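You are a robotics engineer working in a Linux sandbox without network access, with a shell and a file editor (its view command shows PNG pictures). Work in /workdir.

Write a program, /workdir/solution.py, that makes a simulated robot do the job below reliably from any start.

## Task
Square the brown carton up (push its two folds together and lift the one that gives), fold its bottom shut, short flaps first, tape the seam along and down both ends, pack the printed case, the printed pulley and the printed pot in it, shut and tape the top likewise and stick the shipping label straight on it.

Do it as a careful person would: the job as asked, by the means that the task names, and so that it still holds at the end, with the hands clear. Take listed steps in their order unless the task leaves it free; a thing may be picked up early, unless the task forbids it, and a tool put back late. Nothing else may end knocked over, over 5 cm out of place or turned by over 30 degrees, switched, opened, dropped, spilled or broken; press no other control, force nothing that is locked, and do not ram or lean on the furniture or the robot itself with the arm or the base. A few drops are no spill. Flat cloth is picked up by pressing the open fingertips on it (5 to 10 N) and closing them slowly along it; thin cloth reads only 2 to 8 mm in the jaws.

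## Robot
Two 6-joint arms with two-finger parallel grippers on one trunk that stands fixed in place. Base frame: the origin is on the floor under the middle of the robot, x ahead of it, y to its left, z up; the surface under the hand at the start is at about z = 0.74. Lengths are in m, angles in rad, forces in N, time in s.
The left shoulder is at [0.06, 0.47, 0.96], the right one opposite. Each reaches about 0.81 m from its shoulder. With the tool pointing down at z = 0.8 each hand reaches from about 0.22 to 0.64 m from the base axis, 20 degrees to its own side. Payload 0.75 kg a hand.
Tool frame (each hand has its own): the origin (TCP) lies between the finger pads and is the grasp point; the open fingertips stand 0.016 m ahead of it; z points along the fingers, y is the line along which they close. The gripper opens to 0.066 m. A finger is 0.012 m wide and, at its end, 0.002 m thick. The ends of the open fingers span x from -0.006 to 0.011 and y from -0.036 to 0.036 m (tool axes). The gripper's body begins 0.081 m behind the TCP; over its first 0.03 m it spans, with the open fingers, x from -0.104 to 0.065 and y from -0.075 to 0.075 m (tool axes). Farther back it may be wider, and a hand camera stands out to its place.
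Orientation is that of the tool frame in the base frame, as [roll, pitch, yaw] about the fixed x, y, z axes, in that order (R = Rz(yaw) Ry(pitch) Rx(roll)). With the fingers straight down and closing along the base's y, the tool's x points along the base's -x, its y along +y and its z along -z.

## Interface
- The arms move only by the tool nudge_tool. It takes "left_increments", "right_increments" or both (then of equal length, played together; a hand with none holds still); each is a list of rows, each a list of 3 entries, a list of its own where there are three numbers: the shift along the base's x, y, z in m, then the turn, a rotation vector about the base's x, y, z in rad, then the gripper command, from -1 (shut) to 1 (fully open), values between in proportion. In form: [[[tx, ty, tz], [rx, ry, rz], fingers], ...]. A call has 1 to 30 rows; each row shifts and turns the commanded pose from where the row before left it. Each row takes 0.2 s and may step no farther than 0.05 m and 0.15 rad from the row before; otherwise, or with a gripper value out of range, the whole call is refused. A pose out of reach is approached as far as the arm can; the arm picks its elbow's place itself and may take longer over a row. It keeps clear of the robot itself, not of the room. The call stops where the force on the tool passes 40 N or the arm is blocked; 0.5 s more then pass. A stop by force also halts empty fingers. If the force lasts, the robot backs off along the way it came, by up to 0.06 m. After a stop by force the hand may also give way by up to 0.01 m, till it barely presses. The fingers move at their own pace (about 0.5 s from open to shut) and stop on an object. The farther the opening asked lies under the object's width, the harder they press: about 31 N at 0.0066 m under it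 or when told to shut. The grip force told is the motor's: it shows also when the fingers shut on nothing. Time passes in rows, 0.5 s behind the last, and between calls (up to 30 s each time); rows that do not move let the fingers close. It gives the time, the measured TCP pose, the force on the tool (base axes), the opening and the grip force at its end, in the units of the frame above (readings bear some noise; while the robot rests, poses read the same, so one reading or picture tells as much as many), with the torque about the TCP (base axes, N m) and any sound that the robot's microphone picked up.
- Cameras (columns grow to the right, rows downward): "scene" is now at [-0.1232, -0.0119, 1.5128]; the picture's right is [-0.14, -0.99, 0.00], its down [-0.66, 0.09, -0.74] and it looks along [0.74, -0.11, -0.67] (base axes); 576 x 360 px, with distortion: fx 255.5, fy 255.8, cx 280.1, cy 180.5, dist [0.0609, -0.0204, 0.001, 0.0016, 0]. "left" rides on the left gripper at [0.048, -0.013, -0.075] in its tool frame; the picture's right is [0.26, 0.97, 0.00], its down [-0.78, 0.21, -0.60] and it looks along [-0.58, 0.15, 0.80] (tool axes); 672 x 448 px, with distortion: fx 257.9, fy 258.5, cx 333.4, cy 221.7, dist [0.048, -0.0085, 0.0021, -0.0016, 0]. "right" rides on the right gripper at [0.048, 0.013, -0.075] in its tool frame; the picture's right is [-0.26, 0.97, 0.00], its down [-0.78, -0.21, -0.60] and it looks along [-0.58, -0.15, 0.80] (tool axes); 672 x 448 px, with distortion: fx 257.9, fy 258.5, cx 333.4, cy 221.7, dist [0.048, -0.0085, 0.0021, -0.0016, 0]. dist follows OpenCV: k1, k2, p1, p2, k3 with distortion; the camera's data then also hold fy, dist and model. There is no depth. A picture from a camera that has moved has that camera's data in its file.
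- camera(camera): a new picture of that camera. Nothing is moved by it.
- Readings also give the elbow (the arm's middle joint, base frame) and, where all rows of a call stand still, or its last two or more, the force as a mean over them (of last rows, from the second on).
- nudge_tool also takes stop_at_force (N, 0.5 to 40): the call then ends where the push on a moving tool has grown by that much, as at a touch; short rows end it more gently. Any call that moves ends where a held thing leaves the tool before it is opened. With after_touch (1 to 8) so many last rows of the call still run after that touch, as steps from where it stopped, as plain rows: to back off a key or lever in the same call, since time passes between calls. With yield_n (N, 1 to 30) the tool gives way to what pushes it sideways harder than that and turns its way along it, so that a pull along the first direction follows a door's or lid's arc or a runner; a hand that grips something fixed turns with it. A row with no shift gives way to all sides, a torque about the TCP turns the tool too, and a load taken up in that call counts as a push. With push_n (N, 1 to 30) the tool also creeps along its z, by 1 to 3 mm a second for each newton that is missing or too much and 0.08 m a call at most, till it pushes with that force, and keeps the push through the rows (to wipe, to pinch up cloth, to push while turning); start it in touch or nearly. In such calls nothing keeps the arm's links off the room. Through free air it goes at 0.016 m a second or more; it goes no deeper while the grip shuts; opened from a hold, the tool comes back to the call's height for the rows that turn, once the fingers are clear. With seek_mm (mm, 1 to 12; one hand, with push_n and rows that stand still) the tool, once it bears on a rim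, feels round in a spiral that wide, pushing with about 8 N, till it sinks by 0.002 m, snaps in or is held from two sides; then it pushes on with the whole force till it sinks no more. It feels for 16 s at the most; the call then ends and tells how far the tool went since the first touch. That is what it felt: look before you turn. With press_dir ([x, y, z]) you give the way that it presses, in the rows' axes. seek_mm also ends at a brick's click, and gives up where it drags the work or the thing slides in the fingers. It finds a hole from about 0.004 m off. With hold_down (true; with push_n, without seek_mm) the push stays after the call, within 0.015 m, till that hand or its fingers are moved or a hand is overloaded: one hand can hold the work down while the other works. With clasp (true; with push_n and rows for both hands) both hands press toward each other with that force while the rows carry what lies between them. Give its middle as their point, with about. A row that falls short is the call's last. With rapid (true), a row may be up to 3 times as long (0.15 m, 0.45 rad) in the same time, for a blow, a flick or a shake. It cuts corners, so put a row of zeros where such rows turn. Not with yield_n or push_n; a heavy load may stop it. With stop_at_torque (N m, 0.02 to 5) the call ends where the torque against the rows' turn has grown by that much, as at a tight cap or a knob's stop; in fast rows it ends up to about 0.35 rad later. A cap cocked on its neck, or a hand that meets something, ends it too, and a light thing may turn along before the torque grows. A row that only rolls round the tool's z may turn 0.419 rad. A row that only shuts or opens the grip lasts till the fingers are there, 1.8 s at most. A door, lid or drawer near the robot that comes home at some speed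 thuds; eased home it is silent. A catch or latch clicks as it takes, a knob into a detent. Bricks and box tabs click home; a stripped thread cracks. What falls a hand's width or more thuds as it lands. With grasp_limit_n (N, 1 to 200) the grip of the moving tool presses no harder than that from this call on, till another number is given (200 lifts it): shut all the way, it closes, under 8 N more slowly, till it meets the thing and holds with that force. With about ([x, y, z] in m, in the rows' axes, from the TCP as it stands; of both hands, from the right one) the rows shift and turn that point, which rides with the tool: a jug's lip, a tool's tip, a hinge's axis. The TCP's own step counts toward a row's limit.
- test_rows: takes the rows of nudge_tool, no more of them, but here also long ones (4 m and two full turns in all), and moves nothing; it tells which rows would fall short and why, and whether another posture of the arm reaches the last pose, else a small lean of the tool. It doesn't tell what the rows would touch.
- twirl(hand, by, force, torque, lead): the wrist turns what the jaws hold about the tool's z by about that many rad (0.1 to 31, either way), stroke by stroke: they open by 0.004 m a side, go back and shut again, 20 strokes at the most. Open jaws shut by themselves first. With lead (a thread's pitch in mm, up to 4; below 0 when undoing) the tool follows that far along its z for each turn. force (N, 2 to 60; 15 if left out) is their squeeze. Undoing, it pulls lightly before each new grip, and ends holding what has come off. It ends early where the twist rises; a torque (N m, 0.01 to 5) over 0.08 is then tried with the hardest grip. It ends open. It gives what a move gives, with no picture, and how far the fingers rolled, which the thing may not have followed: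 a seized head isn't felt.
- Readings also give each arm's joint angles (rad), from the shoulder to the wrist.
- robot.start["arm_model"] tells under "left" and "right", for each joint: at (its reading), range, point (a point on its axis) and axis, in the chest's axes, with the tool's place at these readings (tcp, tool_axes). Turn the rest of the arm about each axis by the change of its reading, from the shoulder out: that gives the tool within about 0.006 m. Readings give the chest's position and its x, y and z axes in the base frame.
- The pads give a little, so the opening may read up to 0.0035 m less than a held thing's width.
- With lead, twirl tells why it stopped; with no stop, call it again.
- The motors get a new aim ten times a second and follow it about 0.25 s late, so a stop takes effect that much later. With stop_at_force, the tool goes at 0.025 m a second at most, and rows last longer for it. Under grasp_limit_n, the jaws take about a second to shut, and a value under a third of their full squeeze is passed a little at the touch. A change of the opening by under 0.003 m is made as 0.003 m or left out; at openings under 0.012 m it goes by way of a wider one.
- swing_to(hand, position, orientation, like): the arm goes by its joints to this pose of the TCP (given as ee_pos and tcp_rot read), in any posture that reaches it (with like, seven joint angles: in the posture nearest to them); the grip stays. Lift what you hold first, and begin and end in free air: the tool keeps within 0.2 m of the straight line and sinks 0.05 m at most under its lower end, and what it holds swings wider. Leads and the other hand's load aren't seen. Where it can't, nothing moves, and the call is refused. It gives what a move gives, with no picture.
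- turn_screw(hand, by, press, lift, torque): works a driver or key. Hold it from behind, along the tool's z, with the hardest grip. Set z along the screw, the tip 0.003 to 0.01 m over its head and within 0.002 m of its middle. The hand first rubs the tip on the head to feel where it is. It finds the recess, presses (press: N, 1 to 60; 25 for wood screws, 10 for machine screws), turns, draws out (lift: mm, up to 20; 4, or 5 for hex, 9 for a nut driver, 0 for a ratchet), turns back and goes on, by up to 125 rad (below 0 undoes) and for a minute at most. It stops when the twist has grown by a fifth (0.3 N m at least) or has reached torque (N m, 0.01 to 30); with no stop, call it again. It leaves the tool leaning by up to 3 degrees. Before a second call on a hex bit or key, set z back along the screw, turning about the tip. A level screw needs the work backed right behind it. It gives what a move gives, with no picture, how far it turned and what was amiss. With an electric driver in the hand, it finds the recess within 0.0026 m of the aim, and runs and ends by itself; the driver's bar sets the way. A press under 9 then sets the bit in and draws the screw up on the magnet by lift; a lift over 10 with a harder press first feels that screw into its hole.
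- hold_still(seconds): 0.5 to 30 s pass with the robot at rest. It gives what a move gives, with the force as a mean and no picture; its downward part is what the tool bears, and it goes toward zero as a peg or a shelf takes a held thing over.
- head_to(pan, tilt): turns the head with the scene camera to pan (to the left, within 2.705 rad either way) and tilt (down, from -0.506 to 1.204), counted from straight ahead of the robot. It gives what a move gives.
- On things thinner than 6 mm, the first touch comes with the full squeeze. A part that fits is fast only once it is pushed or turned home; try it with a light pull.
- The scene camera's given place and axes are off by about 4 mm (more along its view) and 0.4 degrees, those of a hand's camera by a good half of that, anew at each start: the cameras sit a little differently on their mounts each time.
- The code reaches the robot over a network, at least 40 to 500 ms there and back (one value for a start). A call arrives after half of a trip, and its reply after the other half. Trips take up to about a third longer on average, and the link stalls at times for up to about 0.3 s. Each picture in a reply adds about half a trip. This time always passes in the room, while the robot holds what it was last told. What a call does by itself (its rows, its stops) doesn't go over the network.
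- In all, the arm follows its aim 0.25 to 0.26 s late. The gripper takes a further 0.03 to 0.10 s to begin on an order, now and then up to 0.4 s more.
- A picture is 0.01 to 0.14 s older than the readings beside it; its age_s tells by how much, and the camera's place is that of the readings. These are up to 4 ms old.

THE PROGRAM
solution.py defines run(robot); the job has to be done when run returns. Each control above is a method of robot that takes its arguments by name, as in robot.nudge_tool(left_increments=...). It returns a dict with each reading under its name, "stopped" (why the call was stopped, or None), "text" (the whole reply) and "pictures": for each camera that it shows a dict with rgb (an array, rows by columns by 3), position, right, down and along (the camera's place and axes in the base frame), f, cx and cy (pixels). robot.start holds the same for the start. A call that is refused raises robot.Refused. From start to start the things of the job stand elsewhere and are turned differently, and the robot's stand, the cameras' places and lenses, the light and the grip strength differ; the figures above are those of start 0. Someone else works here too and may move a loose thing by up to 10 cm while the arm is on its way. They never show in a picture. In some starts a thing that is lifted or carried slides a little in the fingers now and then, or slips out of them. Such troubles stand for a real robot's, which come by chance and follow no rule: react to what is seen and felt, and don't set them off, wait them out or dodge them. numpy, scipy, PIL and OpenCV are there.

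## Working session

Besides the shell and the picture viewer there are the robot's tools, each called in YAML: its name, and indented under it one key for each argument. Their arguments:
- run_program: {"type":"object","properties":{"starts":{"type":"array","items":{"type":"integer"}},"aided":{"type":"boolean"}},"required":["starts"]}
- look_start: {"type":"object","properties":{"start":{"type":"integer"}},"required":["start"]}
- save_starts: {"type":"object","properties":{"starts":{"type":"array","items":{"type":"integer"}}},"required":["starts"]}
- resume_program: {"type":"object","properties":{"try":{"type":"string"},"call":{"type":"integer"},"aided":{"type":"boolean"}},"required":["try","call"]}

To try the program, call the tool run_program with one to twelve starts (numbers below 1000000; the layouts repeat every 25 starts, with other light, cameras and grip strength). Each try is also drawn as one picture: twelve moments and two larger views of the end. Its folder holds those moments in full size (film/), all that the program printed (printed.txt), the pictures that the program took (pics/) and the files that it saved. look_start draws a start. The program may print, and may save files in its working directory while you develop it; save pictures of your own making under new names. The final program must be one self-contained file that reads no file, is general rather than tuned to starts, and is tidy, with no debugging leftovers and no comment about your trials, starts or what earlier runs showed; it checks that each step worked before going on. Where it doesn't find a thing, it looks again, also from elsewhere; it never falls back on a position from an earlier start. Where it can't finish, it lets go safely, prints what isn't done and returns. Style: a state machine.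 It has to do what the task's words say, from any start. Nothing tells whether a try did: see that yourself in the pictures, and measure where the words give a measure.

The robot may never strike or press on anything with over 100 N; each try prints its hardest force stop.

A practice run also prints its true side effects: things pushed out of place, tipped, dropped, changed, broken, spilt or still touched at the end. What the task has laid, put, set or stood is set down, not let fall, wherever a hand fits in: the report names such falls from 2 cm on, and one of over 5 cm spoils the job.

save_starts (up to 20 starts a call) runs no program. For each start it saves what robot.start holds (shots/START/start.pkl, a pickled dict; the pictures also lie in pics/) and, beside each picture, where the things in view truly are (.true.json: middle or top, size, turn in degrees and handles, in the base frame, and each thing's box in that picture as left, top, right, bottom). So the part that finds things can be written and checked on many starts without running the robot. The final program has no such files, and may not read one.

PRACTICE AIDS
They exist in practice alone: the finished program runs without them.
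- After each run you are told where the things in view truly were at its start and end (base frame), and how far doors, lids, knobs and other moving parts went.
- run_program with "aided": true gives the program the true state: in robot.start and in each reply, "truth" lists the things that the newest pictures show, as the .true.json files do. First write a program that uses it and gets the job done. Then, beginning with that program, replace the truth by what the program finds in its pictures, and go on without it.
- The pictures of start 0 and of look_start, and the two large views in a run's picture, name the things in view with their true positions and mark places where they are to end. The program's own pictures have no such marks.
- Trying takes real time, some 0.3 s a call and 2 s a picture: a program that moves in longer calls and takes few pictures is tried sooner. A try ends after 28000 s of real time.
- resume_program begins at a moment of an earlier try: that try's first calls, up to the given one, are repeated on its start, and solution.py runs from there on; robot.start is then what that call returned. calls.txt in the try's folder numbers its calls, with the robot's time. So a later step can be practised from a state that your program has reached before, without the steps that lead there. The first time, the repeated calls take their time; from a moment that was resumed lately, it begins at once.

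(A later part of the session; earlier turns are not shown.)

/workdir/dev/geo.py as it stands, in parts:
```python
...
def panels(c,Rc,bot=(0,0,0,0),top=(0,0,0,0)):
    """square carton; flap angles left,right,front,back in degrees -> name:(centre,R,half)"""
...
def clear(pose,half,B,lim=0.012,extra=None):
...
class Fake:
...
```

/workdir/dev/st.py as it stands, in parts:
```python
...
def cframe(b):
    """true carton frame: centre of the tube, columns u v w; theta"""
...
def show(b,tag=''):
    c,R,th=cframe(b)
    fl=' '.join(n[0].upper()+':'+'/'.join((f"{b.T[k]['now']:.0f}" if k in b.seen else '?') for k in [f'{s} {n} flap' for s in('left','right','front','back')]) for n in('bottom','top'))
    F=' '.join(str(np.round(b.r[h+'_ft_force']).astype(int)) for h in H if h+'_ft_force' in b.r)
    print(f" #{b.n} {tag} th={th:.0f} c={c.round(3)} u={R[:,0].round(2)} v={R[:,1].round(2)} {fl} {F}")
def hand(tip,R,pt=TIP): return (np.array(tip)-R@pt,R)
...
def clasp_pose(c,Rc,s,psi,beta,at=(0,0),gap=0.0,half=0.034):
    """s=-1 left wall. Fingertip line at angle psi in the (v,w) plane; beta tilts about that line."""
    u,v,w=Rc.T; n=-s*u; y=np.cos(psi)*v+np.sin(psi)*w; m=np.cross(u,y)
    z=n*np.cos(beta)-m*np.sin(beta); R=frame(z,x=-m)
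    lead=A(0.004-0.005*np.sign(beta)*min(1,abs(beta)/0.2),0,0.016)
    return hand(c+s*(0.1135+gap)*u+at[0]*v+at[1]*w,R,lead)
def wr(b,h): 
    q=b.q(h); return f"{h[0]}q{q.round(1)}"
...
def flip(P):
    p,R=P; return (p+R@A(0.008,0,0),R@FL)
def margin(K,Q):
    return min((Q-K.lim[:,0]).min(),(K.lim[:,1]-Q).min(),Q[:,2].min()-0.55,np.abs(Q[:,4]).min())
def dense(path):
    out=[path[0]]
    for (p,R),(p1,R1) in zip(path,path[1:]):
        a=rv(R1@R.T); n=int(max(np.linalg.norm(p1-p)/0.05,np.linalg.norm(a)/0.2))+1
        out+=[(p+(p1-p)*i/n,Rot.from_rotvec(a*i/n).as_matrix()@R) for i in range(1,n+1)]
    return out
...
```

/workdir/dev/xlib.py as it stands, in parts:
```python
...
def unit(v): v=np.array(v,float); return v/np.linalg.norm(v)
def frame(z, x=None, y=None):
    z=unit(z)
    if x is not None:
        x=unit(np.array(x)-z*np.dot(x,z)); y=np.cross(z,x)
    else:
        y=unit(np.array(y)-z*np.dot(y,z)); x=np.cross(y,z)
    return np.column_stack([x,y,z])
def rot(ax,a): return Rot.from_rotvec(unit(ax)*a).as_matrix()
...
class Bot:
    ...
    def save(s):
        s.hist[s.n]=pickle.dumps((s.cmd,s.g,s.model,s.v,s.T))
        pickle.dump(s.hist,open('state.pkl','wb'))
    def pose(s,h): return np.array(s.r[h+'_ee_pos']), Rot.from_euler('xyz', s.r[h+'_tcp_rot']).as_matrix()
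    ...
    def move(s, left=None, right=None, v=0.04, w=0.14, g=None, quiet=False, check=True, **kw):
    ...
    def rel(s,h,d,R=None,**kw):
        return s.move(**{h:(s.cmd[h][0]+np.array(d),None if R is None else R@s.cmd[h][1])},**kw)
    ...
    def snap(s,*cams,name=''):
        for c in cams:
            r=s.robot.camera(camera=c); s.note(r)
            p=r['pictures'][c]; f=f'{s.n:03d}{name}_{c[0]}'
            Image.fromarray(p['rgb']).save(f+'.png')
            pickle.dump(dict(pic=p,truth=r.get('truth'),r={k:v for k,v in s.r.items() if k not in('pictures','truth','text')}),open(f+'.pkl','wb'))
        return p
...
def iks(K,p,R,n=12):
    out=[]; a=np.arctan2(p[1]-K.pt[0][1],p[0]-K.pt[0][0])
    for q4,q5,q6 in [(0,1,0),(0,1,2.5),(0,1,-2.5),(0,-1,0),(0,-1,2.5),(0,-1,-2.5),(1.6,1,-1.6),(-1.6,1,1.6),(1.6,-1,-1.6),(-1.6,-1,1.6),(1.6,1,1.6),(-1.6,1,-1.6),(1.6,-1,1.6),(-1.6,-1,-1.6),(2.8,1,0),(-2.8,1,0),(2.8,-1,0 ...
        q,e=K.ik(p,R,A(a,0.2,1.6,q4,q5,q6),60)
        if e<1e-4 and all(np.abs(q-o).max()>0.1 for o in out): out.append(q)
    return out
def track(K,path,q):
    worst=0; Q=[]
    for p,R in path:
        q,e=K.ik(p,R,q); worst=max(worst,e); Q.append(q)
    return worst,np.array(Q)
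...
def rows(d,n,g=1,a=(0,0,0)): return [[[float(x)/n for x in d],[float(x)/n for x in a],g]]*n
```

View /tmp/a.png

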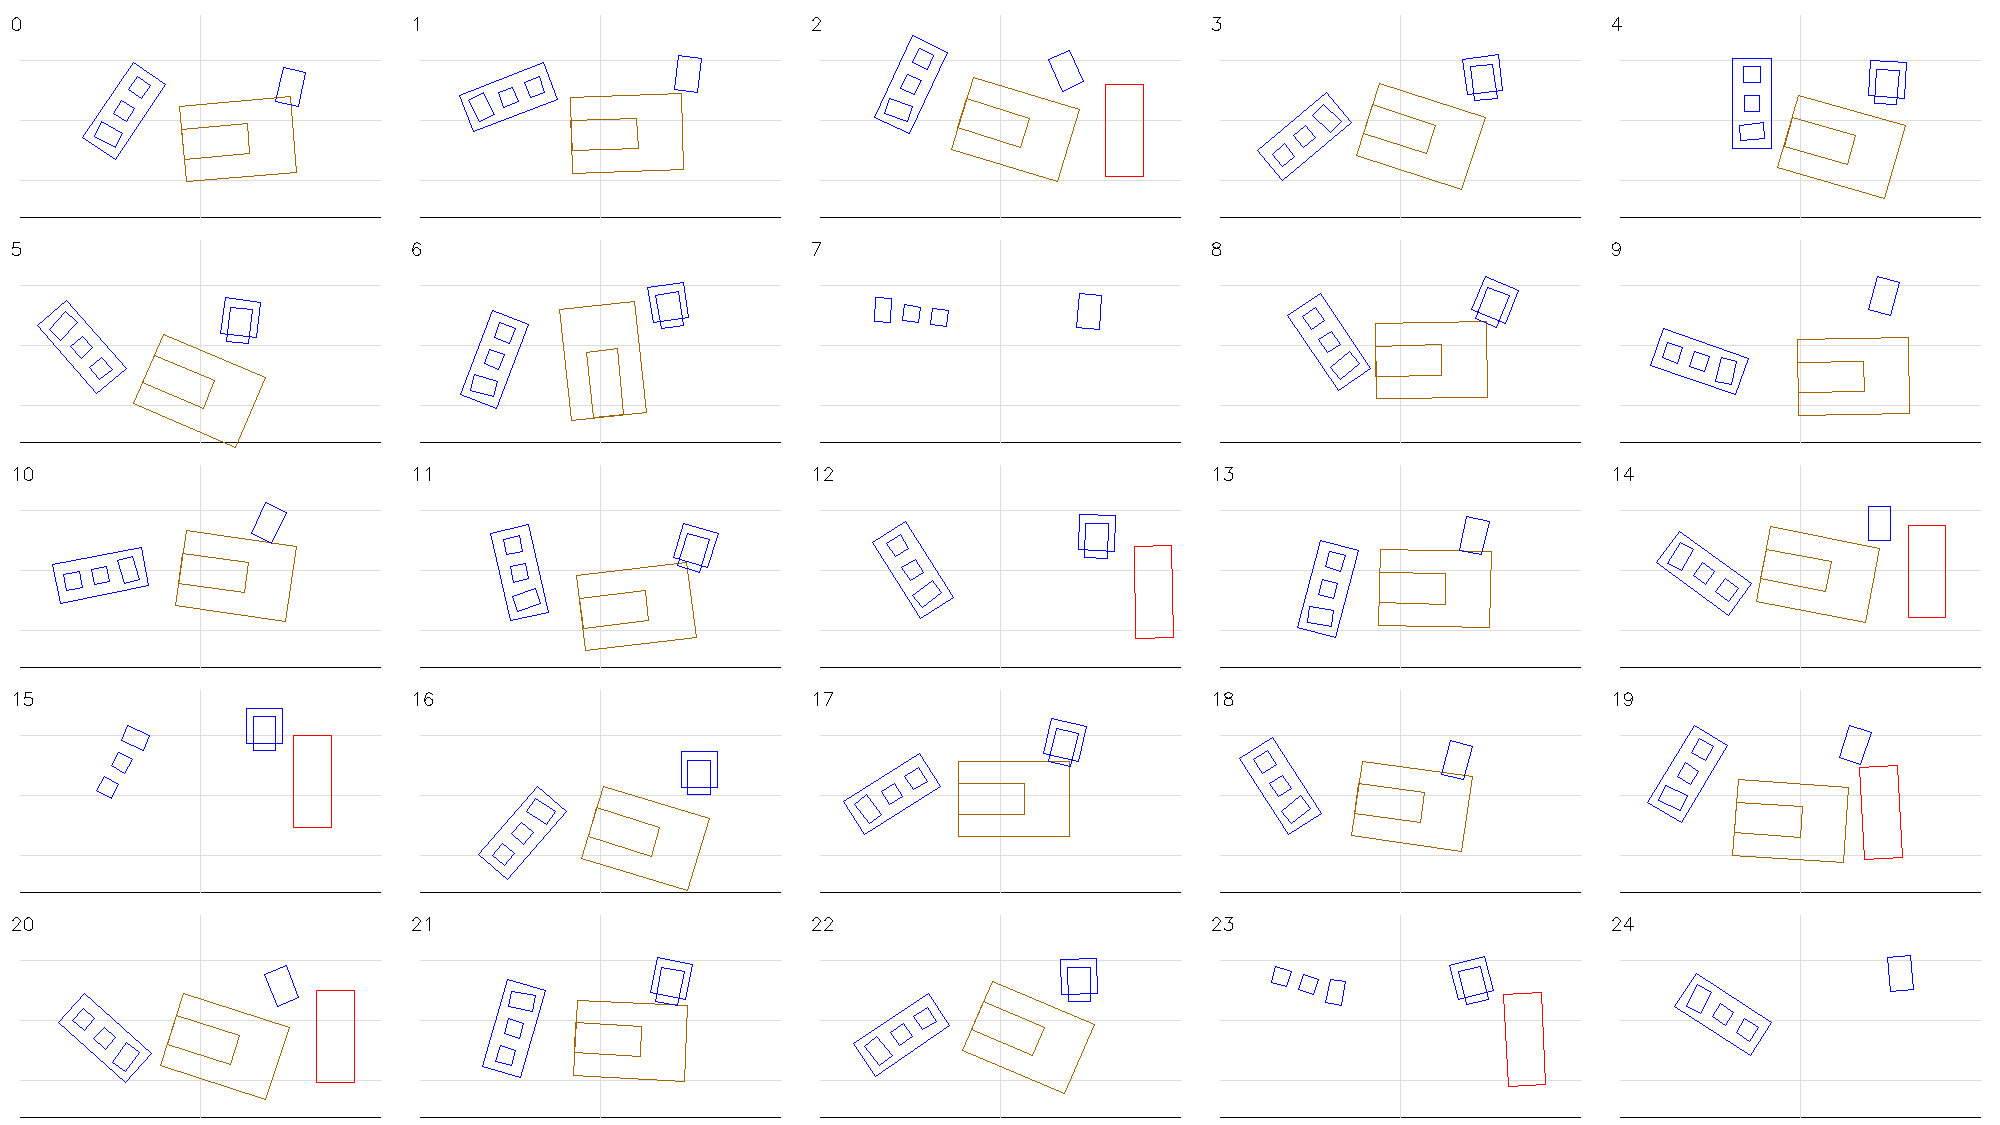

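View /tmp/m.png

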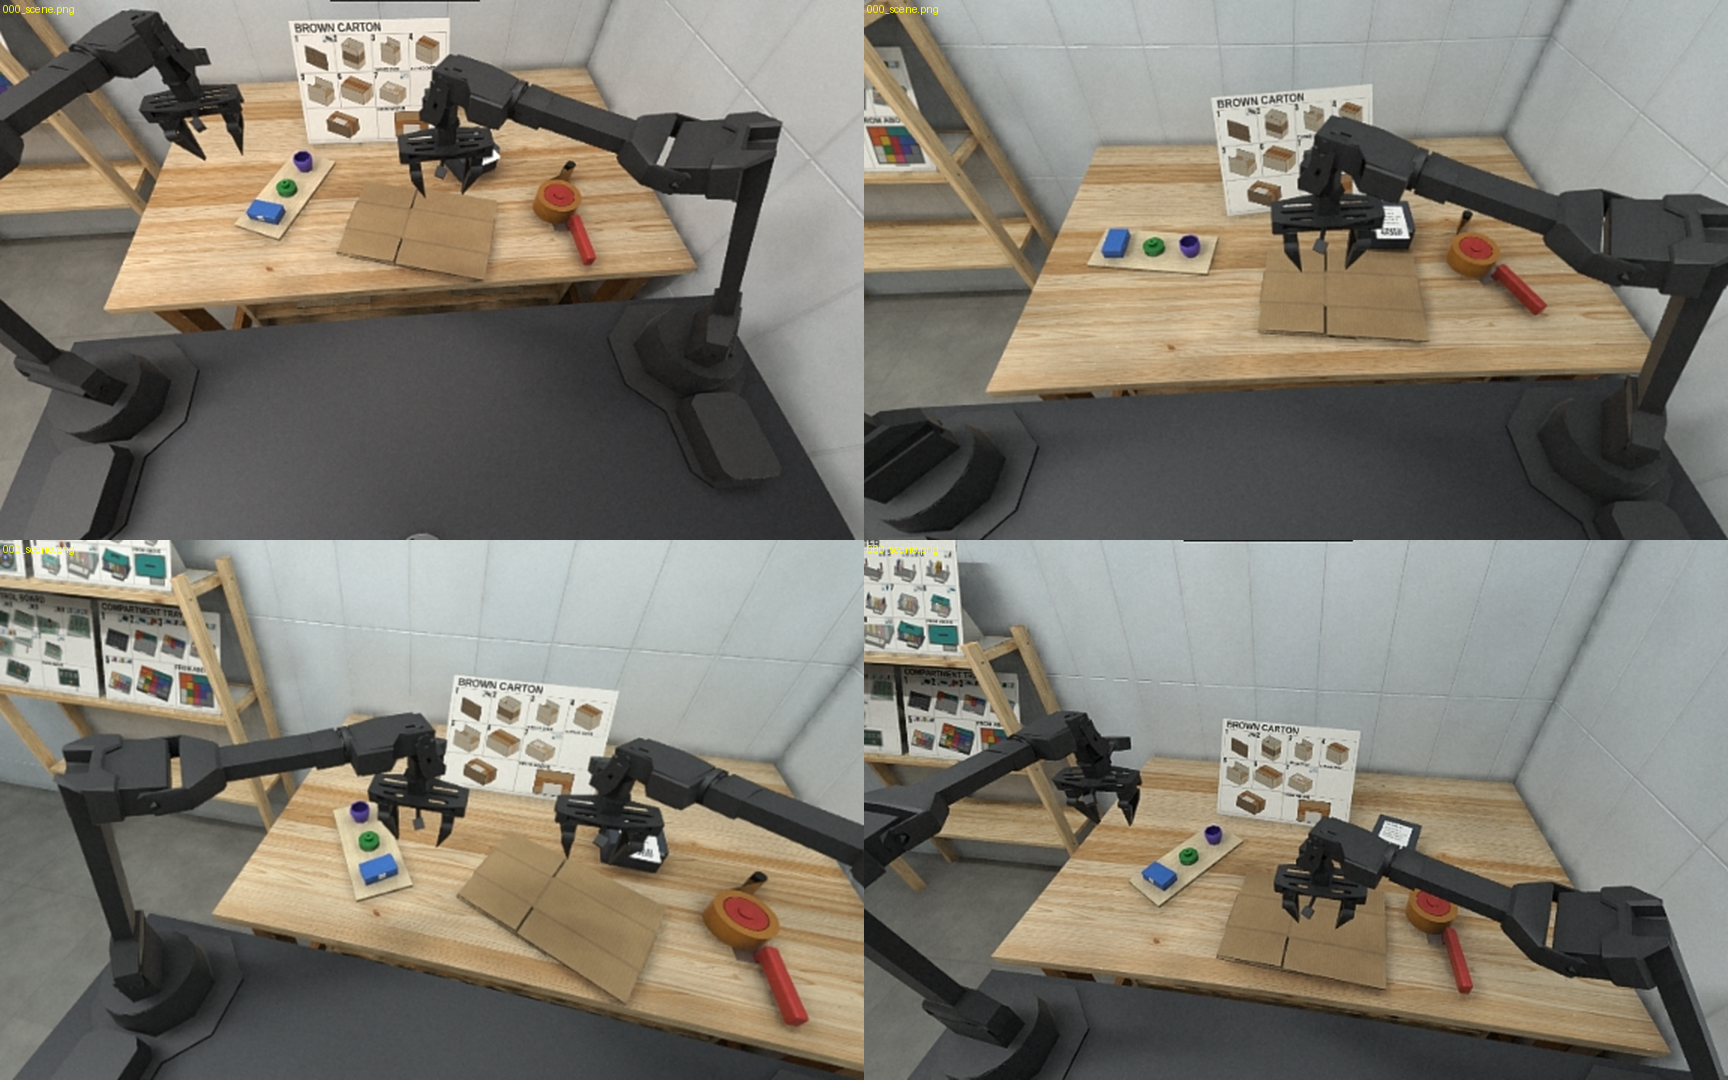

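```bash
cd /workdir; cat >> dev/st.py <<'E'

def pick(b,h,path,verbose=True):
    K=b.K[h]; best=None; q0=b.q(h); path=dense(path)
    for q in iks(K,*path[0]):
        e,Q=track(K,path,q); m=margin(K,Q) if e<1e-3 else -1-e
        sc=min(m,0.15)*40-np.abs(q-q0)[3:].sum()*0.2-3*(q[4]<0)
        if best is None or sc>best[0]: best=(sc,q,m,Q[-1])
    if best is None: raise SystemExit(f'no IK {h} {path[0][0]}')
    if verbose or best[2]<0.1: print(f'  pick {h} m={best[2]:.2f} q={best[1].round(1)}->{best[3].round(1)}')
    return best[1]
def enter(b,g=None,quiet=True,**paths):
    W={}; Qs={}
    for h,path in paths.items():
        Qs[h]=q=pick(b,h,path,False)
        if q[4]*b.q(h)[4]<0: b.swing(h,*path[0],q); W[h]=[path[0]]
        else: W[h]=b.route(h,*path[0],q)
    n=max(len(w) for w in W.values())
    for h in W: W[h]=W[h]+[W[h][-1]]*(n-len(W[h]))
    b.move(**W,g=g,quiet=quiet,check=False)
    for h in W:
        if np.abs(b.q(h)-Qs[h]).max()>0.35: print('  !! posture',h,b.q(h).round(2),Qs[h].round(2)); raise Abort
class Abort(Exception): pass
def carry(b,c,d,a,n,F=5):
    r=rows(d,n,b.g['right'],a); ab=c-b.pose('right')[0]
    x=b.raw(left_increments=r,right_increments=r,push_n=F,clasp=True,about=[float(t) for t in ab])
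    Ra=Rot.from_rotvec(a).as_matrix()
    for h in H: b.cmd[h]=(b.pose(h)[0],Ra@b.cmd[h][1])
    b.save()
    for l in x['text'].split('\n'):
        if not l.startswith(('left_','right_','time_s','chest','head pan','left joints','right joints','stopped in','stops so far')): print('  >>',l)
def flat(R):
    u=unit(R[:,0]*A(1,1,0)); v=R[:,1]
    v=np.sign(v[2])*Z if abs(v[2])>0.7 else np.sign(v@np.cross(Z,u))*np.cross(Z,u)
    return np.column_stack([u,v,np.cross(u,v)])
S={'left':-1,'right':1}
E
cat > /tmp/t.py <<'E'
exec(open('/workdir/dev/st.py').read()); exec(open('/workdir/dev/geo.py').read())
b=Fake()
for yaw in (-90,-110):
  for psi,be,fl in ((45,30,0),(45,30,1),(60,35,0),(60,35,1),(30,25,0),(30,25,1)):
    u=A(np.cos(rad(yaw)),np.sin(rad(yaw)),0); R=np.column_stack([u,np.cross(Z,u),Z]); c=A(0.43,-0.04,0.8185)
    print(yaw,psi,be,fl)
    for h in H:
        f=flip if fl else (lambda x:x)
        P=[f(clasp_pose(c+dz*Z,rot(u,-rad(k))@R,S[h],rad(psi),rad(be))) for dz,k in ((0,0),(0.08,0),(0.08,30),(0.08,60),(0.08,90),(0.047,90))]
        pick(b,h,P)
    print('   ',clear(P[0],0.033,panels(c,R),0.02),'|',clear(P[-1],0.033,panels(c+0.047*Z,rot(u,-rad(90))@R),0.02))
E
OMP_NUM_THREADS=1 python3 /tmp/t.py
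```

```text
-90 45 30 0
  pick left m=0.42 q=[ 0.6  0.6  2.  -0.7 -0.8 -0.5]->[ 0.4  0.8  1.4 -1.8 -1.3  1.8]
  pick right m=0.41 q=[ 0.4  0.6  2.2 -0.9 -1.  -0.6]->[ 0.3  0.7  1.6 -1.9 -1.4  1.7]
    t+|RW:0 t+|RBF:16 t-|RW:0 t-|RTF:16 | t+|RW:0 t+|RBF:16 t-|RW:0 t-|RTF:16
-90 45 30 1
  pick left m=0.43 q=[ 0.6  0.7  2.   2.4  0.9 -0.5]->[0.4 0.8 1.5 1.3 1.3 1.8]
  pick right m=0.50 q=[ 0.4  0.6  2.2  2.2  1.  -0.6]->[0.3 0.7 1.6 1.2 1.4 1.7]
    t+|RW:0 t+|RTF:16 t-|RW:0 t-|RBF:16 | t+|RW:0 t+|RTF:16 t-|RW:0 t-|RBF:16
-90 60 35 0
  pick left m=0.51 q=[ 0.7  0.7  2.1 -0.4 -0.9 -1. ]->[ 0.5  0.7  1.5 -1.9 -1.2  1.7]
  pick right m=0.54 q=[ 0.5  0.6  2.3 -0.6 -1.1 -1. ]->[ 0.3  0.6  1.6 -2.  -1.3  1.5]
    t+|RW:0 t+|RBF:20 t-|RW:0 | t+|RW:-0 t+|RBF:20 t-|RW:0
-90 60 35 1
  pick left m=0.34 q=[ 0.7  0.7  2.1  2.7  0.9 -1. ]->[0.5 0.7 1.5 1.2 1.2 1.6]
  pick right m=0.54 q=[ 0.5  0.6  2.3  2.5  1.1 -1. ]->[0.3 0.6 1.7 1.2 1.3 1.5]
    f+|RW:19 t+|RW:-0 f-|RW:19 f-|RBF:20 t-|RW:-0 t-|RBF:18 | f+|RW:19 t+|RW:-0 f-|RW:19 f-|RBF:20 t-|RW:-0 t-|RBF:18
-90 30 25 0
  pick left m=0.36 q=[ 0.6  0.7  2.  -1.  -0.9 -0.1]->[ 0.4  0.9  1.4 -1.7 -1.4  1.9]
  pick right m=0.32 q=[ 0.4  0.6  2.1 -1.2 -1.  -0.1]->[ 0.3  0.8  1.6 -1.8 -1.5  1.8]
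    t+|RW:-0 t+|RBF:14 t-|RW:0 t-|RTF:12 | t+|RW:0 t+|RBF:14 t-|RW:0 t-|RTF:12
-90 30 25 1
  pick left m=0.37 q=[ 0.5  0.7  1.9  2.1  0.9 -0.1]->[0.4 0.9 1.5 1.4 1.4 1.9]
  pick right m=0.43 q=[ 0.3  0.6  2.1  2.   1.  -0.2]->[0.3 0.8 1.6 1.3 1.5 1.8]
    t+|RW:-0 t+|RTF:12 t-|RW:-0 t-|RBF:13 | t+|RW:-0 t+|RTF:12 t-|RW:-0 t-|RBF:13
-110 45 30 0
  pick left m=-1.03 q=[ 0.5  0.8  1.6 -1.4 -1.  -0.1]->[ 0.4  1.2  0.5 -2.  -1.8  2.2]
  pick right m=0.57 q=[ 0.7  0.5  2.4 -0.1 -1.  -0.8]->[ 0.3  0.5  2.1 -1.5 -1.1  1.5]
    t+|RW:-0 t+|RBF:16 t-|RW:-0 t-|RTF:16 | t+|RW:-0 t+|RBF:16 t-|RW:0 t-|RTF:16
-110 45 30 1
  pick left m=-1.00 q=[ 0.5  0.8  1.6  1.7  1.  -0.1]->[0.4 1.2 0.6 1.1 1.8 2.1]
  pick right m=0.06 q=[ 0.7  0.6  2.4  3.   1.  -0.8]->[0.3 0.5 2.1 1.6 1.1 1.4]
    t+|RW:-0 t+|RTF:16 t-|RW:-0 t-|RBF:16 | t+|RW:0 t+|RTF:16 t-|RW:-0 t-|RBF:16
-110 60 35 0
  pick left m=0.11 q=[ 0.5  0.8  1.8 -1.1 -1.  -0.6]->[ 0.5  1.1  0.7 -2.1 -1.7  1.9]
  pick right m=0.42 q=[ 0.8  0.6  2.4  0.2 -1.1 -1.2]->[ 0.4  0.4  2.1 -1.6 -0.9  1.4]
    t+|RW:0 t+|RBF:20 t-|RW:0 | t+|RW:0 t+|RBF:20 t-|RW:-0
-110 60 35 1
  pick left m=0.13 q=[ 0.5  0.8  1.7  2.   1.  -0.6]->[0.4 1.1 0.7 1.  1.6 1.8]
  pick right m=-1.31 q=[ 0.8  0.6  2.4  0.1 -1.2  2. ]->[ 0.4  0.4  2.1 -1.6 -0.9  3.1]
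    f+|RW:19 t+|RW:-0 f-|RW:19 f-|RBF:20 t-|RW:0 t-|RBF:18 | f+|RW:19 t+|RW:-0 f-|RW:19 f-|RBF:20 t-|RW:0 t-|RBF:18
-110 30 25 0
  pick left m=-1.06 q=[ 0.4  0.9  1.5  1.5  1.1 -2.8]->[ 0.4  1.2  0.5  1.3  1.8 -0.8]
  pick right m=0.58 q=[ 0.6  0.5  2.4 -0.4 -1.  -0.5]->[ 0.3  0.6  2.1 -1.4 -1.2  1.6]
    t+|RW:0 t+|RBF:14 t-|RW:0 t-|RTF:12 | t+|RW:-0 t+|RBF:14 t-|RW:-0 t-|RTF:12
-110 30 25 1
  pick left m=-1.04 q=[0.4 0.9 1.5 1.5 1.1 0.3]->[0.4 1.2 0.5 1.3 1.8 2.3]
  pick right m=0.36 q=[ 0.6  0.6  2.4  2.7  1.  -0.5]->[0.3 0.6 2.1 1.7 1.3 1.5]
    t+|RW:-0 t+|RTF:12 t-|RW:0 t-|RBF:13 | t+|RW:-0 t+|RTF:12 t-|RW:-0 t-|RBF:13
```

```bash
cd /workdir; cat > solution.py <<'E'
exec(open('/workdir/dev/st.py').read())
def run(robot):
    b=Bot(robot,('034_start26',38))
    c,R,th=b.v['cf']; R=flat(R); u,v,w=R.T
    b.rel('right',0.05*Z+0.12*u,quiet=True)
    def P(c,R,gap): return {h:flip(clasp_pose(c,R,S[h],rad(45),rad(30),(0,0),gap)) for h in H}
    W=[P(c+0.06*Z,R,0.06),P(c,R,0.02)]+[P(c+0.08*Z,rot(u,-rad(k))@R,0) for k in (0,45,90)]
    enter(b,g={'left':1,'right':1},**{h:[x[h] for x in W] for h in H}); print(wr(b,'left'),wr(b,'right'))
    G=P(c,R,0.015); b.move(**G,quiet=True)
    D={h:G[h][0]-b.pose(h)[0] for h in H}; b.move(**{h:(G[h][0]+D[h],None) for h in H}); show(b)
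    G=P(c,R,0.003); b.move(**{h:(G[h][0]+D[h],None) for h in H},v=0.006); show(b)
    carry(b,c,0*Z,0*Z,8,4); show(b,'clasp'); print([b.pose(h)[0].round(3) for h in H])
    carry(b,c,0.07*Z,0*Z,5,4); show(b,'up'); c=c+0.07*Z
    for k in range(3):
        carry(b,c,A(-0.012,0,0),-rad(30)*u,6,4); c=c+A(-0.012,0,0); show(b,k); print([b.pose(h)[0].round(3) for h in H])
    b.snap('scene')
    cc=cframe(b)[0]
    carry(b,c,(0.864-cc[2])*Z,0*Z,4,4); show(b,'down')
    b.move(**{h:(b.cmd[h][0]+0.03*S[h]*u,None) for h in H},v=0.01,quiet=True); show(b,'open')
    b.move(**{h:(b.cmd[h][0]+0.08*Z+0.05*S[h]*u,None) for h in H},quiet=True); b.snap('scene'); show(b)
E
```

```text
(no output)
```

resume_program:
  try: "runs/034_start26"
  call: 38
  aided: true

```text
start 26: the program ran to its end; ended at 86 s after 16 calls; force stops 1, the hardest at 40 N; side effects: none; picture: runs/035_start26/film.png
truly, at the start (base frame, m): brown carton middle [0.452, -0.015, 0.742], turned -88.0 degrees; printed case middle [0.542, 0.395, 0.763], turned -153.0 degrees; brown carton inside top [0.407, -0.016, 0.818], turned -88.0 degrees; printed pulley middle [0.576, 0.306, 0.764], turned -159.0 degrees; printed pot middle [0.609, 0.218, 0.769], turned -159.0 degrees; shipping label middle [0.654, -0.294, 0.815], turned -97.0 degrees; brown carton front bottom flap middle [0.363, -0.018, 0.742], turned to 0.0 degrees (shut 90.0, open 0.0); brown carton left bottom flap middle [0.366, 0.017, 0.748], turned to 0.0 degrees (shut 90.0, open 0.0); brown carton back bottom flap middle [0.368, -0.168, 0.751], turned to 0.0 degrees (shut 90.0, open 0.0); brown carton left wall middle [0.451, 0.02, 0.748], turned to 2.0 degrees (shut 90.0, open 0.0); brown carton back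 wall middle [0.457, -0.165, 0.751], turned to 178.0 degrees (shut 90.0, open 0.0); brown carton left top flap middle [0.535, 0.023, 0.748], turned to 0.0 degrees (shut 90.0, open 0.0); brown carton front top flap middle [0.541, -0.012, 0.742], turned to 0.0 degrees (shut 90.0, open 0.0); brown carton back top flap middle [0.546, -0.162, 0.751], turned to 0.0 degrees (shut 90.0, open 0.0); parts board middle [0.576, 0.306, 0.744], turned -159.0 degrees
truly, at the end (base frame, m): brown carton middle [0.439, -0.017, 0.742], turned -86.0 degrees; printed case middle [0.542, 0.395, 0.763], turned -153.0 degrees; printed pulley middle [0.576, 0.306, 0.764], turned -159.0 degrees; printed pot middle [0.609, 0.218, 0.769], turned -159.0 degrees; shipping label middle [0.654, -0.294, 0.815], turned -97.0 degrees; brown carton left wall middle [0.431, 0.092, 0.819], turned to 87.3 degrees (shut 90.0, open 0.0); brown carton right wall middle [0.447, -0.132, 0.819], turned to 87.3 degrees (shut 90.0, open 0.0); brown carton right bottom flap middle [0.362, -0.137, 0.818], turned to 0.3 degrees (shut 90.0, open 0.0); brown carton left bottom flap middle [0.347, 0.086, 0.819], turned to -0.0 degrees (shut 90.0, open 0.0); brown carton back wall middle [0.439, -0.023, 0.895], turned to 92.7 degrees (shut 90.0, open 0.0); brown carton left top flap middle [0.516, 0.097, 0.819], turned to 0.0 degrees (shut 90.0, open 0.0); brown carton back bottom flap middle [0.351, -0.03, 0.894], turned to 1.5 degrees (shut 90.0, open 0.0); brown carton back top flap middle [0.528, -0.017, 0.895], turned to 0.1 degrees (shut 90.0, open 0.0); brown carton front bottom flap middle [0.35, -0.023, 0.742], turned to 0.7 degrees (shut 90.0, open 0.0); brown carton front top flap middle [0.527, -0.011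, 0.742], turned to 0.5 degrees (shut 90.0, open 0.0); label feeder middle [0.68, -0.297, 0.777], turned -97.0 degrees
truly, parts that move: brown carton front bottom flap turns from 90 (shut) to 0 (open) degrees: 0 at the start, 0 to 1.3 on the way, 0.7 at the end; brown carton left bottom flap turns from 90 (shut) to 0 (open) degrees: 0 at the start, 0 to 0 on the way, -0 at the end; brown carton back bottom flap turns from 90 (shut) to 0 (open) degrees: 0 at the start, 0 to 1.5 on the way, 1.5 at the end; brown carton left wall turns from 90 (shut) to 0 (open) degrees: 2 at the start, 2 to 135.1 on the way, 87.3 at the end; brown carton back wall turns from 90 (shut) to 0 (open) degrees: 178 at the start, 45 to 178 on the way, 92.7 at the end; brown carton left top flap turns from 90 (shut) to 0 (open) degrees: 0 at the start, 0 to 0 on the way, 0 at the end; brown carton front top flap turns from 90 (shut) to 0 (open) degrees: 0 at the start, 0 to 0.8 on the way, 0.5 at the end; brown carton back top flap turns from 90 (shut) to 0 (open) degrees: 0 at the start, 0 to 0.1 on the way, 0.1 at the end
lq[ 0.5  0.4  2.2  2.4  0.8 -0.5] rq[ 0.2  0.4  2.   1.7  1.  -0.1]
#43 l [0.434 0.103 0.814] e[ -8.  -2. -10.] a[0. 1. 1.] F[-5.  3.  0.] w0.0661 0.1
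#43 r [ 0.468 -0.187  0.818] e[-1. -5. 11.] a[-1.  1.  1.] F[-6. -3.  4.] w0.0661 0.0
 #43  th=91 c=[ 0.452 -0.041  0.818] u=[ 0.1  -0.99 -0.  ] v=[0.99 0.1  0.  ] B:-0/0/1/0 T:0/-0/1/0 [-5  3  0] [-6 -3  4]
#44 l [0.439 0.097 0.816] e[-5.  3. -7.] a[0. 1. 2.] F[-6.  9.  3.] w0.0661 0.2
#44 r [ 0.469 -0.18   0.818] e[  1. -10.  11.] a[-2.  1. -0.] F[-7. -7.  4.] w0.0661 0.0
 #44  th=92 c=[ 0.453 -0.034  0.819] u=[ 0.13 -0.99 -0.  ] v=[0.99 0.13 0.  ] B:-0/0/1/0 T:0/-0/1/0 [-6  9  3] [-7 -7  4]
 #45 clasp th=92 c=[ 0.453 -0.034  0.819] u=[ 0.13 -0.99 -0.  ] v=[ 0.99  0.13 -0.  ] B:-0/0/1/0 T:0/-0/1/0 [-3  6  2] [-5 -7  4]
[array([0.439, 0.096, 0.816]), array([ 0.47 , -0.18 ,  0.818])]
 #46 up th=97 c=[ 0.456 -0.04   0.822] u=[ 0.09 -0.99 -0.04] v=[1.   0.09 0.  ] B:-0/0/1/0 T:0/-0/1/0 [ 3  3 -8] [ 8 -5 -7]
 #47 0 th=126 c=[ 0.45  -0.042  0.855] u=[ 0.1  -0.93 -0.36] v=[0.99 0.1  0.  ] B:-0/0/1/0 T:0/-0/?/0 [-2  1 -5] [-3 -3 -2]
[array([0.419, 0.076, 0.871]), array([ 0.445, -0.161,  0.877])]
 #48 1 th=135 c=[ 0.434 -0.041  0.872] u=[ 0.2  -0.84 -0.51] v=[0.97 0.23 0.  ] B:-0/0/1/0 T:0/-0/?/0 [-9  8  2] [-8 -4  3]
[array([0.405, 0.064, 0.892]), array([ 0.429, -0.15 ,  0.892])]
 #49 2 th=135 c=[ 0.43  -0.037  0.887] u=[ 0.21 -0.74 -0.63] v=[0.96 0.27 0.  ] B:-0/0/1/0 T:0/-0/?/0 [-10  10   5] [-9 -8  3]
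[array([0.401, 0.06 , 0.899]), array([ 0.42 , -0.147,  0.894])]
 #51 down th=135 c=[ 0.435 -0.035  0.896] u=[ 0.14 -0.69 -0.71] v=[0.98 0.2  0.  ] B:-0/0/1/2 T:0/-0/1/0 [-8  8  4] [-5 -6  5]
 #52 open th=112 c=[ 0.439 -0.034  0.876] u=[ 0.13 -0.83 -0.54] v=[0.99 0.15 0.  ] B:-0/0/1/2 T:0/-0/1/0 [ 8 -4 -6] [6 0 3]
  >> heard: thud
 #54  th=87 c=[ 0.439 -0.02   0.818] u=[ 0.07 -1.   -0.  ] v=[ 1.    0.07 -0.  ] B:-0/0/1/2 T:0/-0/0/0 [ 9 -5 -4] [ 6  2 -6]
```

```bash
cd /workdir; cat >> dev/st.py <<'E'
def kpinch(c,Rc,s,az=rad(45),uu=0.065,depth=0.022,e=-1,ws=1,back=0.0,cam=1):
    u,v,w=Rc.T; z=-e*v*np.cos(az)-s*u*np.sin(az); x=cam*(s*u*np.cos(az)-e*v*np.sin(az))
    R=frame(z,x=x)
    return hand(c+s*uu*u+e*(0.126-depth)*v+ws*0.0768*w-back*z,R,A(0.004,0,0.008))
E
cat > /tmp/t.py <<'E'
exec(open('/workdir/dev/st.py').read()); exec(open('/workdir/dev/geo.py').read())
b=Fake()
for yaw in (-90,):
  for az,cam in ((45,1),(45,-1),(55,1),(35,1)):
    u=A(np.cos(rad(yaw)),np.sin(rad(yaw)),0); R=np.column_stack([u,np.cross(Z,u),Z]); c=A(0.45,-0.03,0.8185); c1=A(0.41,-0.03,0.866)
    print(yaw,az,cam)
    for h in H:
        P=[kpinch(c+(c1-c)*k/100+dz*Z,rot(u,-rad(k))@R,S[h],rad(az),cam=cam) for dz,k in ((0,0),(0.04,30),(0.05,60),(0.02,90),(0.0,100))]
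        pick(b,h,P)
    print('   ',clear(P[0],0.033,panels(c,R),0.02))
E
OMP_NUM_THREADS=1 python3 /tmp/t.py
```

```text
-90 45 1
  pick left m=0.04 q=[ 1.1  0.6  2.2  0.4 -1.2 -1.7]->[ 0.6  0.8  0.9 -2.4 -1.2  2. ]
  pick right m=0.14 q=[ 1.   0.5  2.4  0.3 -1.4 -1.6]->[ 0.5  0.7  1.1 -2.3 -1.2  1.9]
    f+|RBF:-1
-90 45 -1
  pick left m=-1.10 q=[ 1.1  0.6  2.2 -2.8  1.2 -1.7]->[ 0.5  0.8  0.9 -2.3 -1.2 -1.2]
  pick right m=-1.39 q=[ 1.   0.5  2.4  0.2 -1.4  1.5]->[ 0.4  0.6  1.2 -2.3 -1.2  3.1]
    f-|RBF:3
-90 55 1
  pick left m=0.30 q=[ 1.   0.6  2.2  0.1 -1.2 -1.6]->[ 0.5  0.7  1.1 -2.1 -1.1  1.8]
  pick right m=0.41 q=[ 0.9  0.5  2.4 -0.1 -1.4 -1.6]->[ 0.4  0.6  1.3 -2.1 -1.2  1.7]
    f+|RBF:1
-90 35 1
  pick left m=0.03 q=[ 1.2  0.6  2.1 -2.5  1.2  1.3]->[ 0.6  0.9  0.6  0.6  1.4 -0.9]
  pick right m=0.14 q=[ 1.2  0.5  2.3 -2.6  1.4  1.4]->[ 0.5  0.7  0.9  0.6  1.4 -1.1]
    f+|RBF:7
```

```bash
cd /workdir; cat > solution.py <<'E'
exec(open('/workdir/dev/st.py').read())
def run(robot):
    b=Bot(robot,('034_start26',38))
    c,R,th=b.v['cf']; R=flat(R); u,v,w=R.T
    b.rel('right',0.05*Z+0.12*u,quiet=True)
    def P(c,R,back=0): return {h:kpinch(c,R,S[h],rad(50),0.052,0.02,back=back) for h in H}
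    c1=A(0.41,-0.03,0.866)
    def at(k,dz): return P(c+(c1-c)*min(k,90)/90+dz*Z,rot(u,-rad(k))@R)
    W=[P(c+0.06*Z,R,0.08),P(c,R,0.04)]+[at(k,dz) for dz,k in ((0,0),(0.04,30),(0.05,60),(0.02,90),(0.0,100))]
    enter(b,g={'left':1,'right':1},**{h:[x[h] for x in W] for h in H}); print(wr(b,'left'),wr(b,'right'))
    G=P(c,R,0.04); b.move(**G,quiet=True)
    D={h:G[h][0]-b.pose(h)[0] for h in H}
    def go(G,**k): b.move(**{h:(G[h][0]+D[h],G[h][1]) for h in H},**k)
    go(P(c,R),v=0.015); show(b)
    b.move(g={'left':-1,'right':-1}); show(b,'shut')
    go(P(c+0.02*Z,R),v=0.01,quiet=True); show(b,'up')
    go(P(c+0.06*Z,R),v=0.01,quiet=True); show(b,'up')
    for k,dz in ((30,0.045),(60,0.045),(90,0.03)):
        go(at(k,dz),v=0.015,w=0.08,quiet=True); show(b,k)
    b.snap('scene')
    go(at(90,0),v=0.01); show(b,'down')
    b.move(g={'left':0.5,'right':0.5},quiet=True); show(b,'open')
    b.move(**{h:(b.cmd[h][0]-0.08*b.cmd[h][1][:,2],None) for h in H},quiet=True); b.snap('scene'); show(b)
E
```

```text
(no output)
```

resume_program:
  try: "runs/034_start26"
  call: 38
  aided: true

```text
start 26: the program ran to its end; ended at 87 s after 16 calls; force stops 0; side effects: carton left bottom is still touched; carton right bottom is still touched; picture: runs/036_start26/film.png
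truly, at the start (base frame, m): brown carton middle [0.452, -0.015, 0.742], turned -88.0 degrees; printed case middle [0.542, 0.395, 0.763], turned -153.0 degrees; brown carton inside top [0.407, -0.016, 0.818], turned -88.0 degrees; printed pulley middle [0.576, 0.306, 0.764], turned -159.0 degrees; printed pot middle [0.609, 0.218, 0.769], turned -159.0 degrees; shipping label middle [0.654, -0.294, 0.815], turned -97.0 degrees; brown carton front bottom flap middle [0.363, -0.018, 0.742], turned to 0.0 degrees (shut 90.0, open 0.0); brown carton left bottom flap middle [0.366, 0.017, 0.748], turned to 0.0 degrees (shut 90.0, open 0.0); brown carton back bottom flap middle [0.368, -0.168, 0.751], turned to 0.0 degrees (shut 90.0, open 0.0); brown carton left wall middle [0.451, 0.02, 0.748], turned to 2.0 degrees (shut 90.0, open 0.0); brown carton back wall middle [0.457, -0.165, 0.751], turned to 178.0 degrees (shut 90.0, open 0.0); brown carton left top flap middle [0.535, 0.023, 0.748], turned to 0.0 degrees (shut 90.0, open 0.0); brown carton front top flap middle [0.541, -0.012, 0.742], turned to 0.0 degrees (shut 90.0, open 0.0); brown carton back top flap middle [0.546, -0.162, 0.751], turned to 0.0 degrees (shut 90.0, open 0.0); parts board middle [0.576, 0.306, 0.744], turned -159.0 degrees
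truly, at the end (base frame, m): brown carton middle [0.391, -0.023, 0.853], turned -90.0 degrees; printed case middle [0.542, 0.395, 0.763], turned -153.0 degrees; brown carton inside top [0.445, -0.022, 0.924], turned -90.0 degrees; printed pulley middle [0.576, 0.306, 0.764], turned -159.0 degrees; printed pot middle [0.609, 0.218, 0.769], turned -159.0 degrees; shipping label middle [0.654, -0.294, 0.815], turned -97.0 degrees; brown carton left bottom flap middle [0.43, 0.092, 0.96], turned to -14.0 degrees (shut 90.0, open 0.0); brown carton back bottom flap middle [0.501, -0.035, 0.995], turned to -4.2 degrees (shut 90.0, open 0.0); brown carton right bottom flap middle [0.429, -0.152, 0.959], turned to -17.7 degrees (shut 90.0, open 0.0); brown carton right wall middle [0.463, -0.141, 0.883], turned to 85.0 degrees (shut 90.0, open 0.0); brown carton back wall middle [0.533, -0.035, 0.912], turned to 95.0 degrees (shut 90.0, open 0.0); brown carton left wall middle [0.462, 0.083, 0.883], turned to 85.0 degrees (shut 90.0, open 0.0); brown carton front bottom flap middle [0.358, -0.023, 0.935], turned to 1.2 degrees (shut 90.0, open 0.0); brown carton right top flap middle [0.495, -0.14, 0.804], turned to 1.0 degrees (shut 90.0, open 0.0); brown carton back top flap middle [0.567, -0.035, 0.831], turned to 0.0 degrees (shut 90.0, open 0.0); brown carton left top flap middle [0.495, 0.084, 0.804], turned to -0.4 degrees (shut 90.0, open 0.0)
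truly, parts that move: brown carton front bottom flap turns from 90 (shut) to 0 (open) degrees: 0 at the start, 0 to 1.3 on the way, 1.2 at the end; brown carton left bottom flap turns from 90 (shut) to 0 (open) degrees: 0 at the start, -14 to 0 on the way, -14 at the end; brown carton back bottom flap turns from 90 (shut) to 0 (open) degrees: 0 at the start, -19.1 to 0.5 on the way, -4.2 at the end; brown carton left wall turns from 90 (shut) to 0 (open) degrees: 2 at the start, 2 to 95.3 on the way, 85 at the end; brown carton back wall turns from 90 (shut) to 0 (open) degrees: 178 at the start, 84.7 to 178 on the way, 95 at the end; brown carton left top flap turns from 90 (shut) to 0 (open) degrees: 0 at the start, -0.6 to 0 on the way, -0.4 at the end; brown carton front top flap turns from 90 (shut) to 0 (open) degrees: 0 at the start, 0 to 0 on the way, 0 at the end; brown carton back top flap turns from 90 (shut) to 0 (open) degrees: 0 at the start, 0 to 0 on the way, 0 at the end
#40 swing r e[  2.  -0. -11.] a[-2.  1. -0.] q[ 0.79  0.18  2.72 -0.18 -1.31 -1.52] 
lq[ 1.3  0.3  2.4 -2.5  1.1  1.3] rq[ 0.8  0.2  2.7 -0.2 -1.3 -1.5]
#43 l [0.332 0.001 0.894] e[-4. -2. -4.] a[ 1.  2. -0.] F[-4.  6.  4.] w0.0661 0.1
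#43 r [ 0.345 -0.109  0.895] e[-2. -2. -5.] a[-1.  0. -0.] F[-3. -6.  4.] w0.0661 0.1
 #43  th=89 c=[ 0.453 -0.027  0.819] u=[-0. -1. -0.] v=[ 1. -0.  0.] B:-0/1/1/0 T:0/-0/?/0 [-4  6  4] [-3 -6  4]
#44 l [0.333 0.001 0.889] e[-3. -2. -9.] a[ 3.  2. -0.] F[-3.  5.  3.] w0.0028 31.8
#44 r [ 0.347 -0.107  0.9  ] e[ 0. -1.  1.] a[-0. -1. -0.] F[-3. -5.  9.] w0.0025 32.1
 #44 shut th=89 c=[ 0.456 -0.025  0.819] u=[ 0.01 -1.   -0.  ] v=[1.   0.01 0.  ] B:-0/1/1/0 T:0/-0/?/0 [-3  5  3] [-3 -5  9]
 #45 up th=89 c=[ 0.455 -0.025  0.82 ] u=[ 0.01 -1.    0.  ] v=[ 1.    0.01 -0.02] B:-0/1/1/-2 T:0/-0/?/0 [  3  -8 -10] [ 3  4 -8]
 #46 up th=89 c=[ 0.454 -0.024  0.858] u=[ 0.01 -1.   -0.  ] v=[ 1.    0.01 -0.04] B:-0/1/1/-1 T:0/-0/?/0 [  3  -8 -10] [ 3  5 -8]
 #47 30 th=88 c=[ 0.454 -0.023  0.86 ] u=[ 0.02 -1.    0.04] v=[ 0.93  0.01 -0.37] B:-0/1/1/-9 T:0/-0/?/0 [ 1 -3 -9] [-2  0 -2]
  !! IK left 0.0 elbow 1.62 wrist 0.03 [ 0.8   0.25  1.62 -2.5  -0.37  1.73]
 #48 60 th=88 c=[ 0.438 -0.016  0.888] u=[ 0.05 -1.    0.05] v=[ 0.59 -0.01 -0.81] B:-0/1/1/-6 T:0/-0/?/0 [-8  7 -7] [-8 -1  5]
 #49 90 th=94 c=[ 0.458 -0.013  0.882] u=[ 0.07 -1.   -0.  ] v=[ 0.43  0.03 -0.9 ] B:-0/1/1/-19 T:0/-0/?/0 [-9  5  2] [-4 -2 13]
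#51 l [0.489 0.031 1.007] e[ 5. -3. 25.] a[-2. -2. -1.] F[12. -6. 18.] w0.005 32.0
#51 r [ 0.505 -0.074  1.032] e[ 9.  1. 48.] a[ 4. -5. -1.] F[16.  8. 32.] w0.0034 31.8
 #51 down th=94 c=[ 0.465 -0.013  0.881] u=[ 0.07 -1.   -0.  ] v=[ 0.38  0.03 -0.92] B:-0/1/1/-11 T:0/-0/?/0 [12 -6 18] [16  8 32]
 #52 open th=95 c=[ 0.46  -0.017  0.881] u=[ 0. -1. -0.] v=[ 0.41  0.   -0.91] B:-0/4/1/-1 T:-1/2/?/0 [ 0  0 10] [ 5  1 26]
 #54  th=85 c=[ 0.462 -0.029  0.883] u=[ 0. -1. -0.] v=[ 0.39  0.   -0.92] B:-14/-18/1/-4 T:-0/1/?/0 [11 -8  1] [13  7  1]
```

```bash
cd /workdir; sed -i 's/sc=min(m,0.15)\*40-np.abs(q-q0)\[3:\].sum()\*0.2-3\*(q\[4\]<0)/sc=min(m,0.3)*20-np.abs(q-q0)[3:].sum()*0.15-(q[4]*q0[4]<0)/' dev/st.py
cat > solution.py <<'E'
exec(open('/workdir/dev/st.py').read())
def run(robot):
    b=Bot(robot,('034_start26',38))
    c,R,th=b.v['cf']; R=flat(R); u,v,w=R.T
    b.rel('right',0.05*Z+0.12*u,quiet=True)
    def P(c,R,back=0): return {h:kpinch(c,R,S[h],rad(52),0.048,0.022,back=back) for h in H}
    c1=A(0.41,-0.03,0.866)
    def at(k,z): p=c+(c1-c)*min(k,90)/90; p[2]=z; return P(p,rot(u,-rad(k))@R)
    K=((0,0.89),(30,0.925),(60,0.925),(92,0.905))
    W=[P(c+0.06*Z,R,0.08),P(c,R,0.04),P(c,R)]+[at(*k) for k in K]
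    enter(b,g={'left':1,'right':1},**{h:[x[h] for x in W] for h in H}); print(wr(b,'left'),wr(b,'right'))
    G=P(c,R,0.04); b.move(**G,quiet=True)
    D={h:G[h][0]-b.pose(h)[0] for h in H}
    def go(G,**k): b.move(**{h:(G[h][0]+D[h],G[h][1]) for h in H},**k)
    go(P(c,R),v=0.015); show(b)
    b.move(g={'left':-1,'right':-1}); show(b,'shut')
    for k in K:
        go(at(*k),v=0.015,w=0.08,quiet=True); show(b,k)
    b.snap('scene')
    go(at(92,0.865),v=0.01); show(b,'down')
    b.move(g={'left':0,'right':0},quiet=True); show(b,'open')
    b.move(**{h:(b.cmd[h][0]+0.05*Z,None) for h in H},quiet=True); show(b)
    b.move(**{h:(b.cmd[h][0]+0.03*Z+0.12*S[h]*u-0.05*X,None) for h in H},quiet=True); b.snap('scene'); show(b)
E
```

```text
(no output)
```

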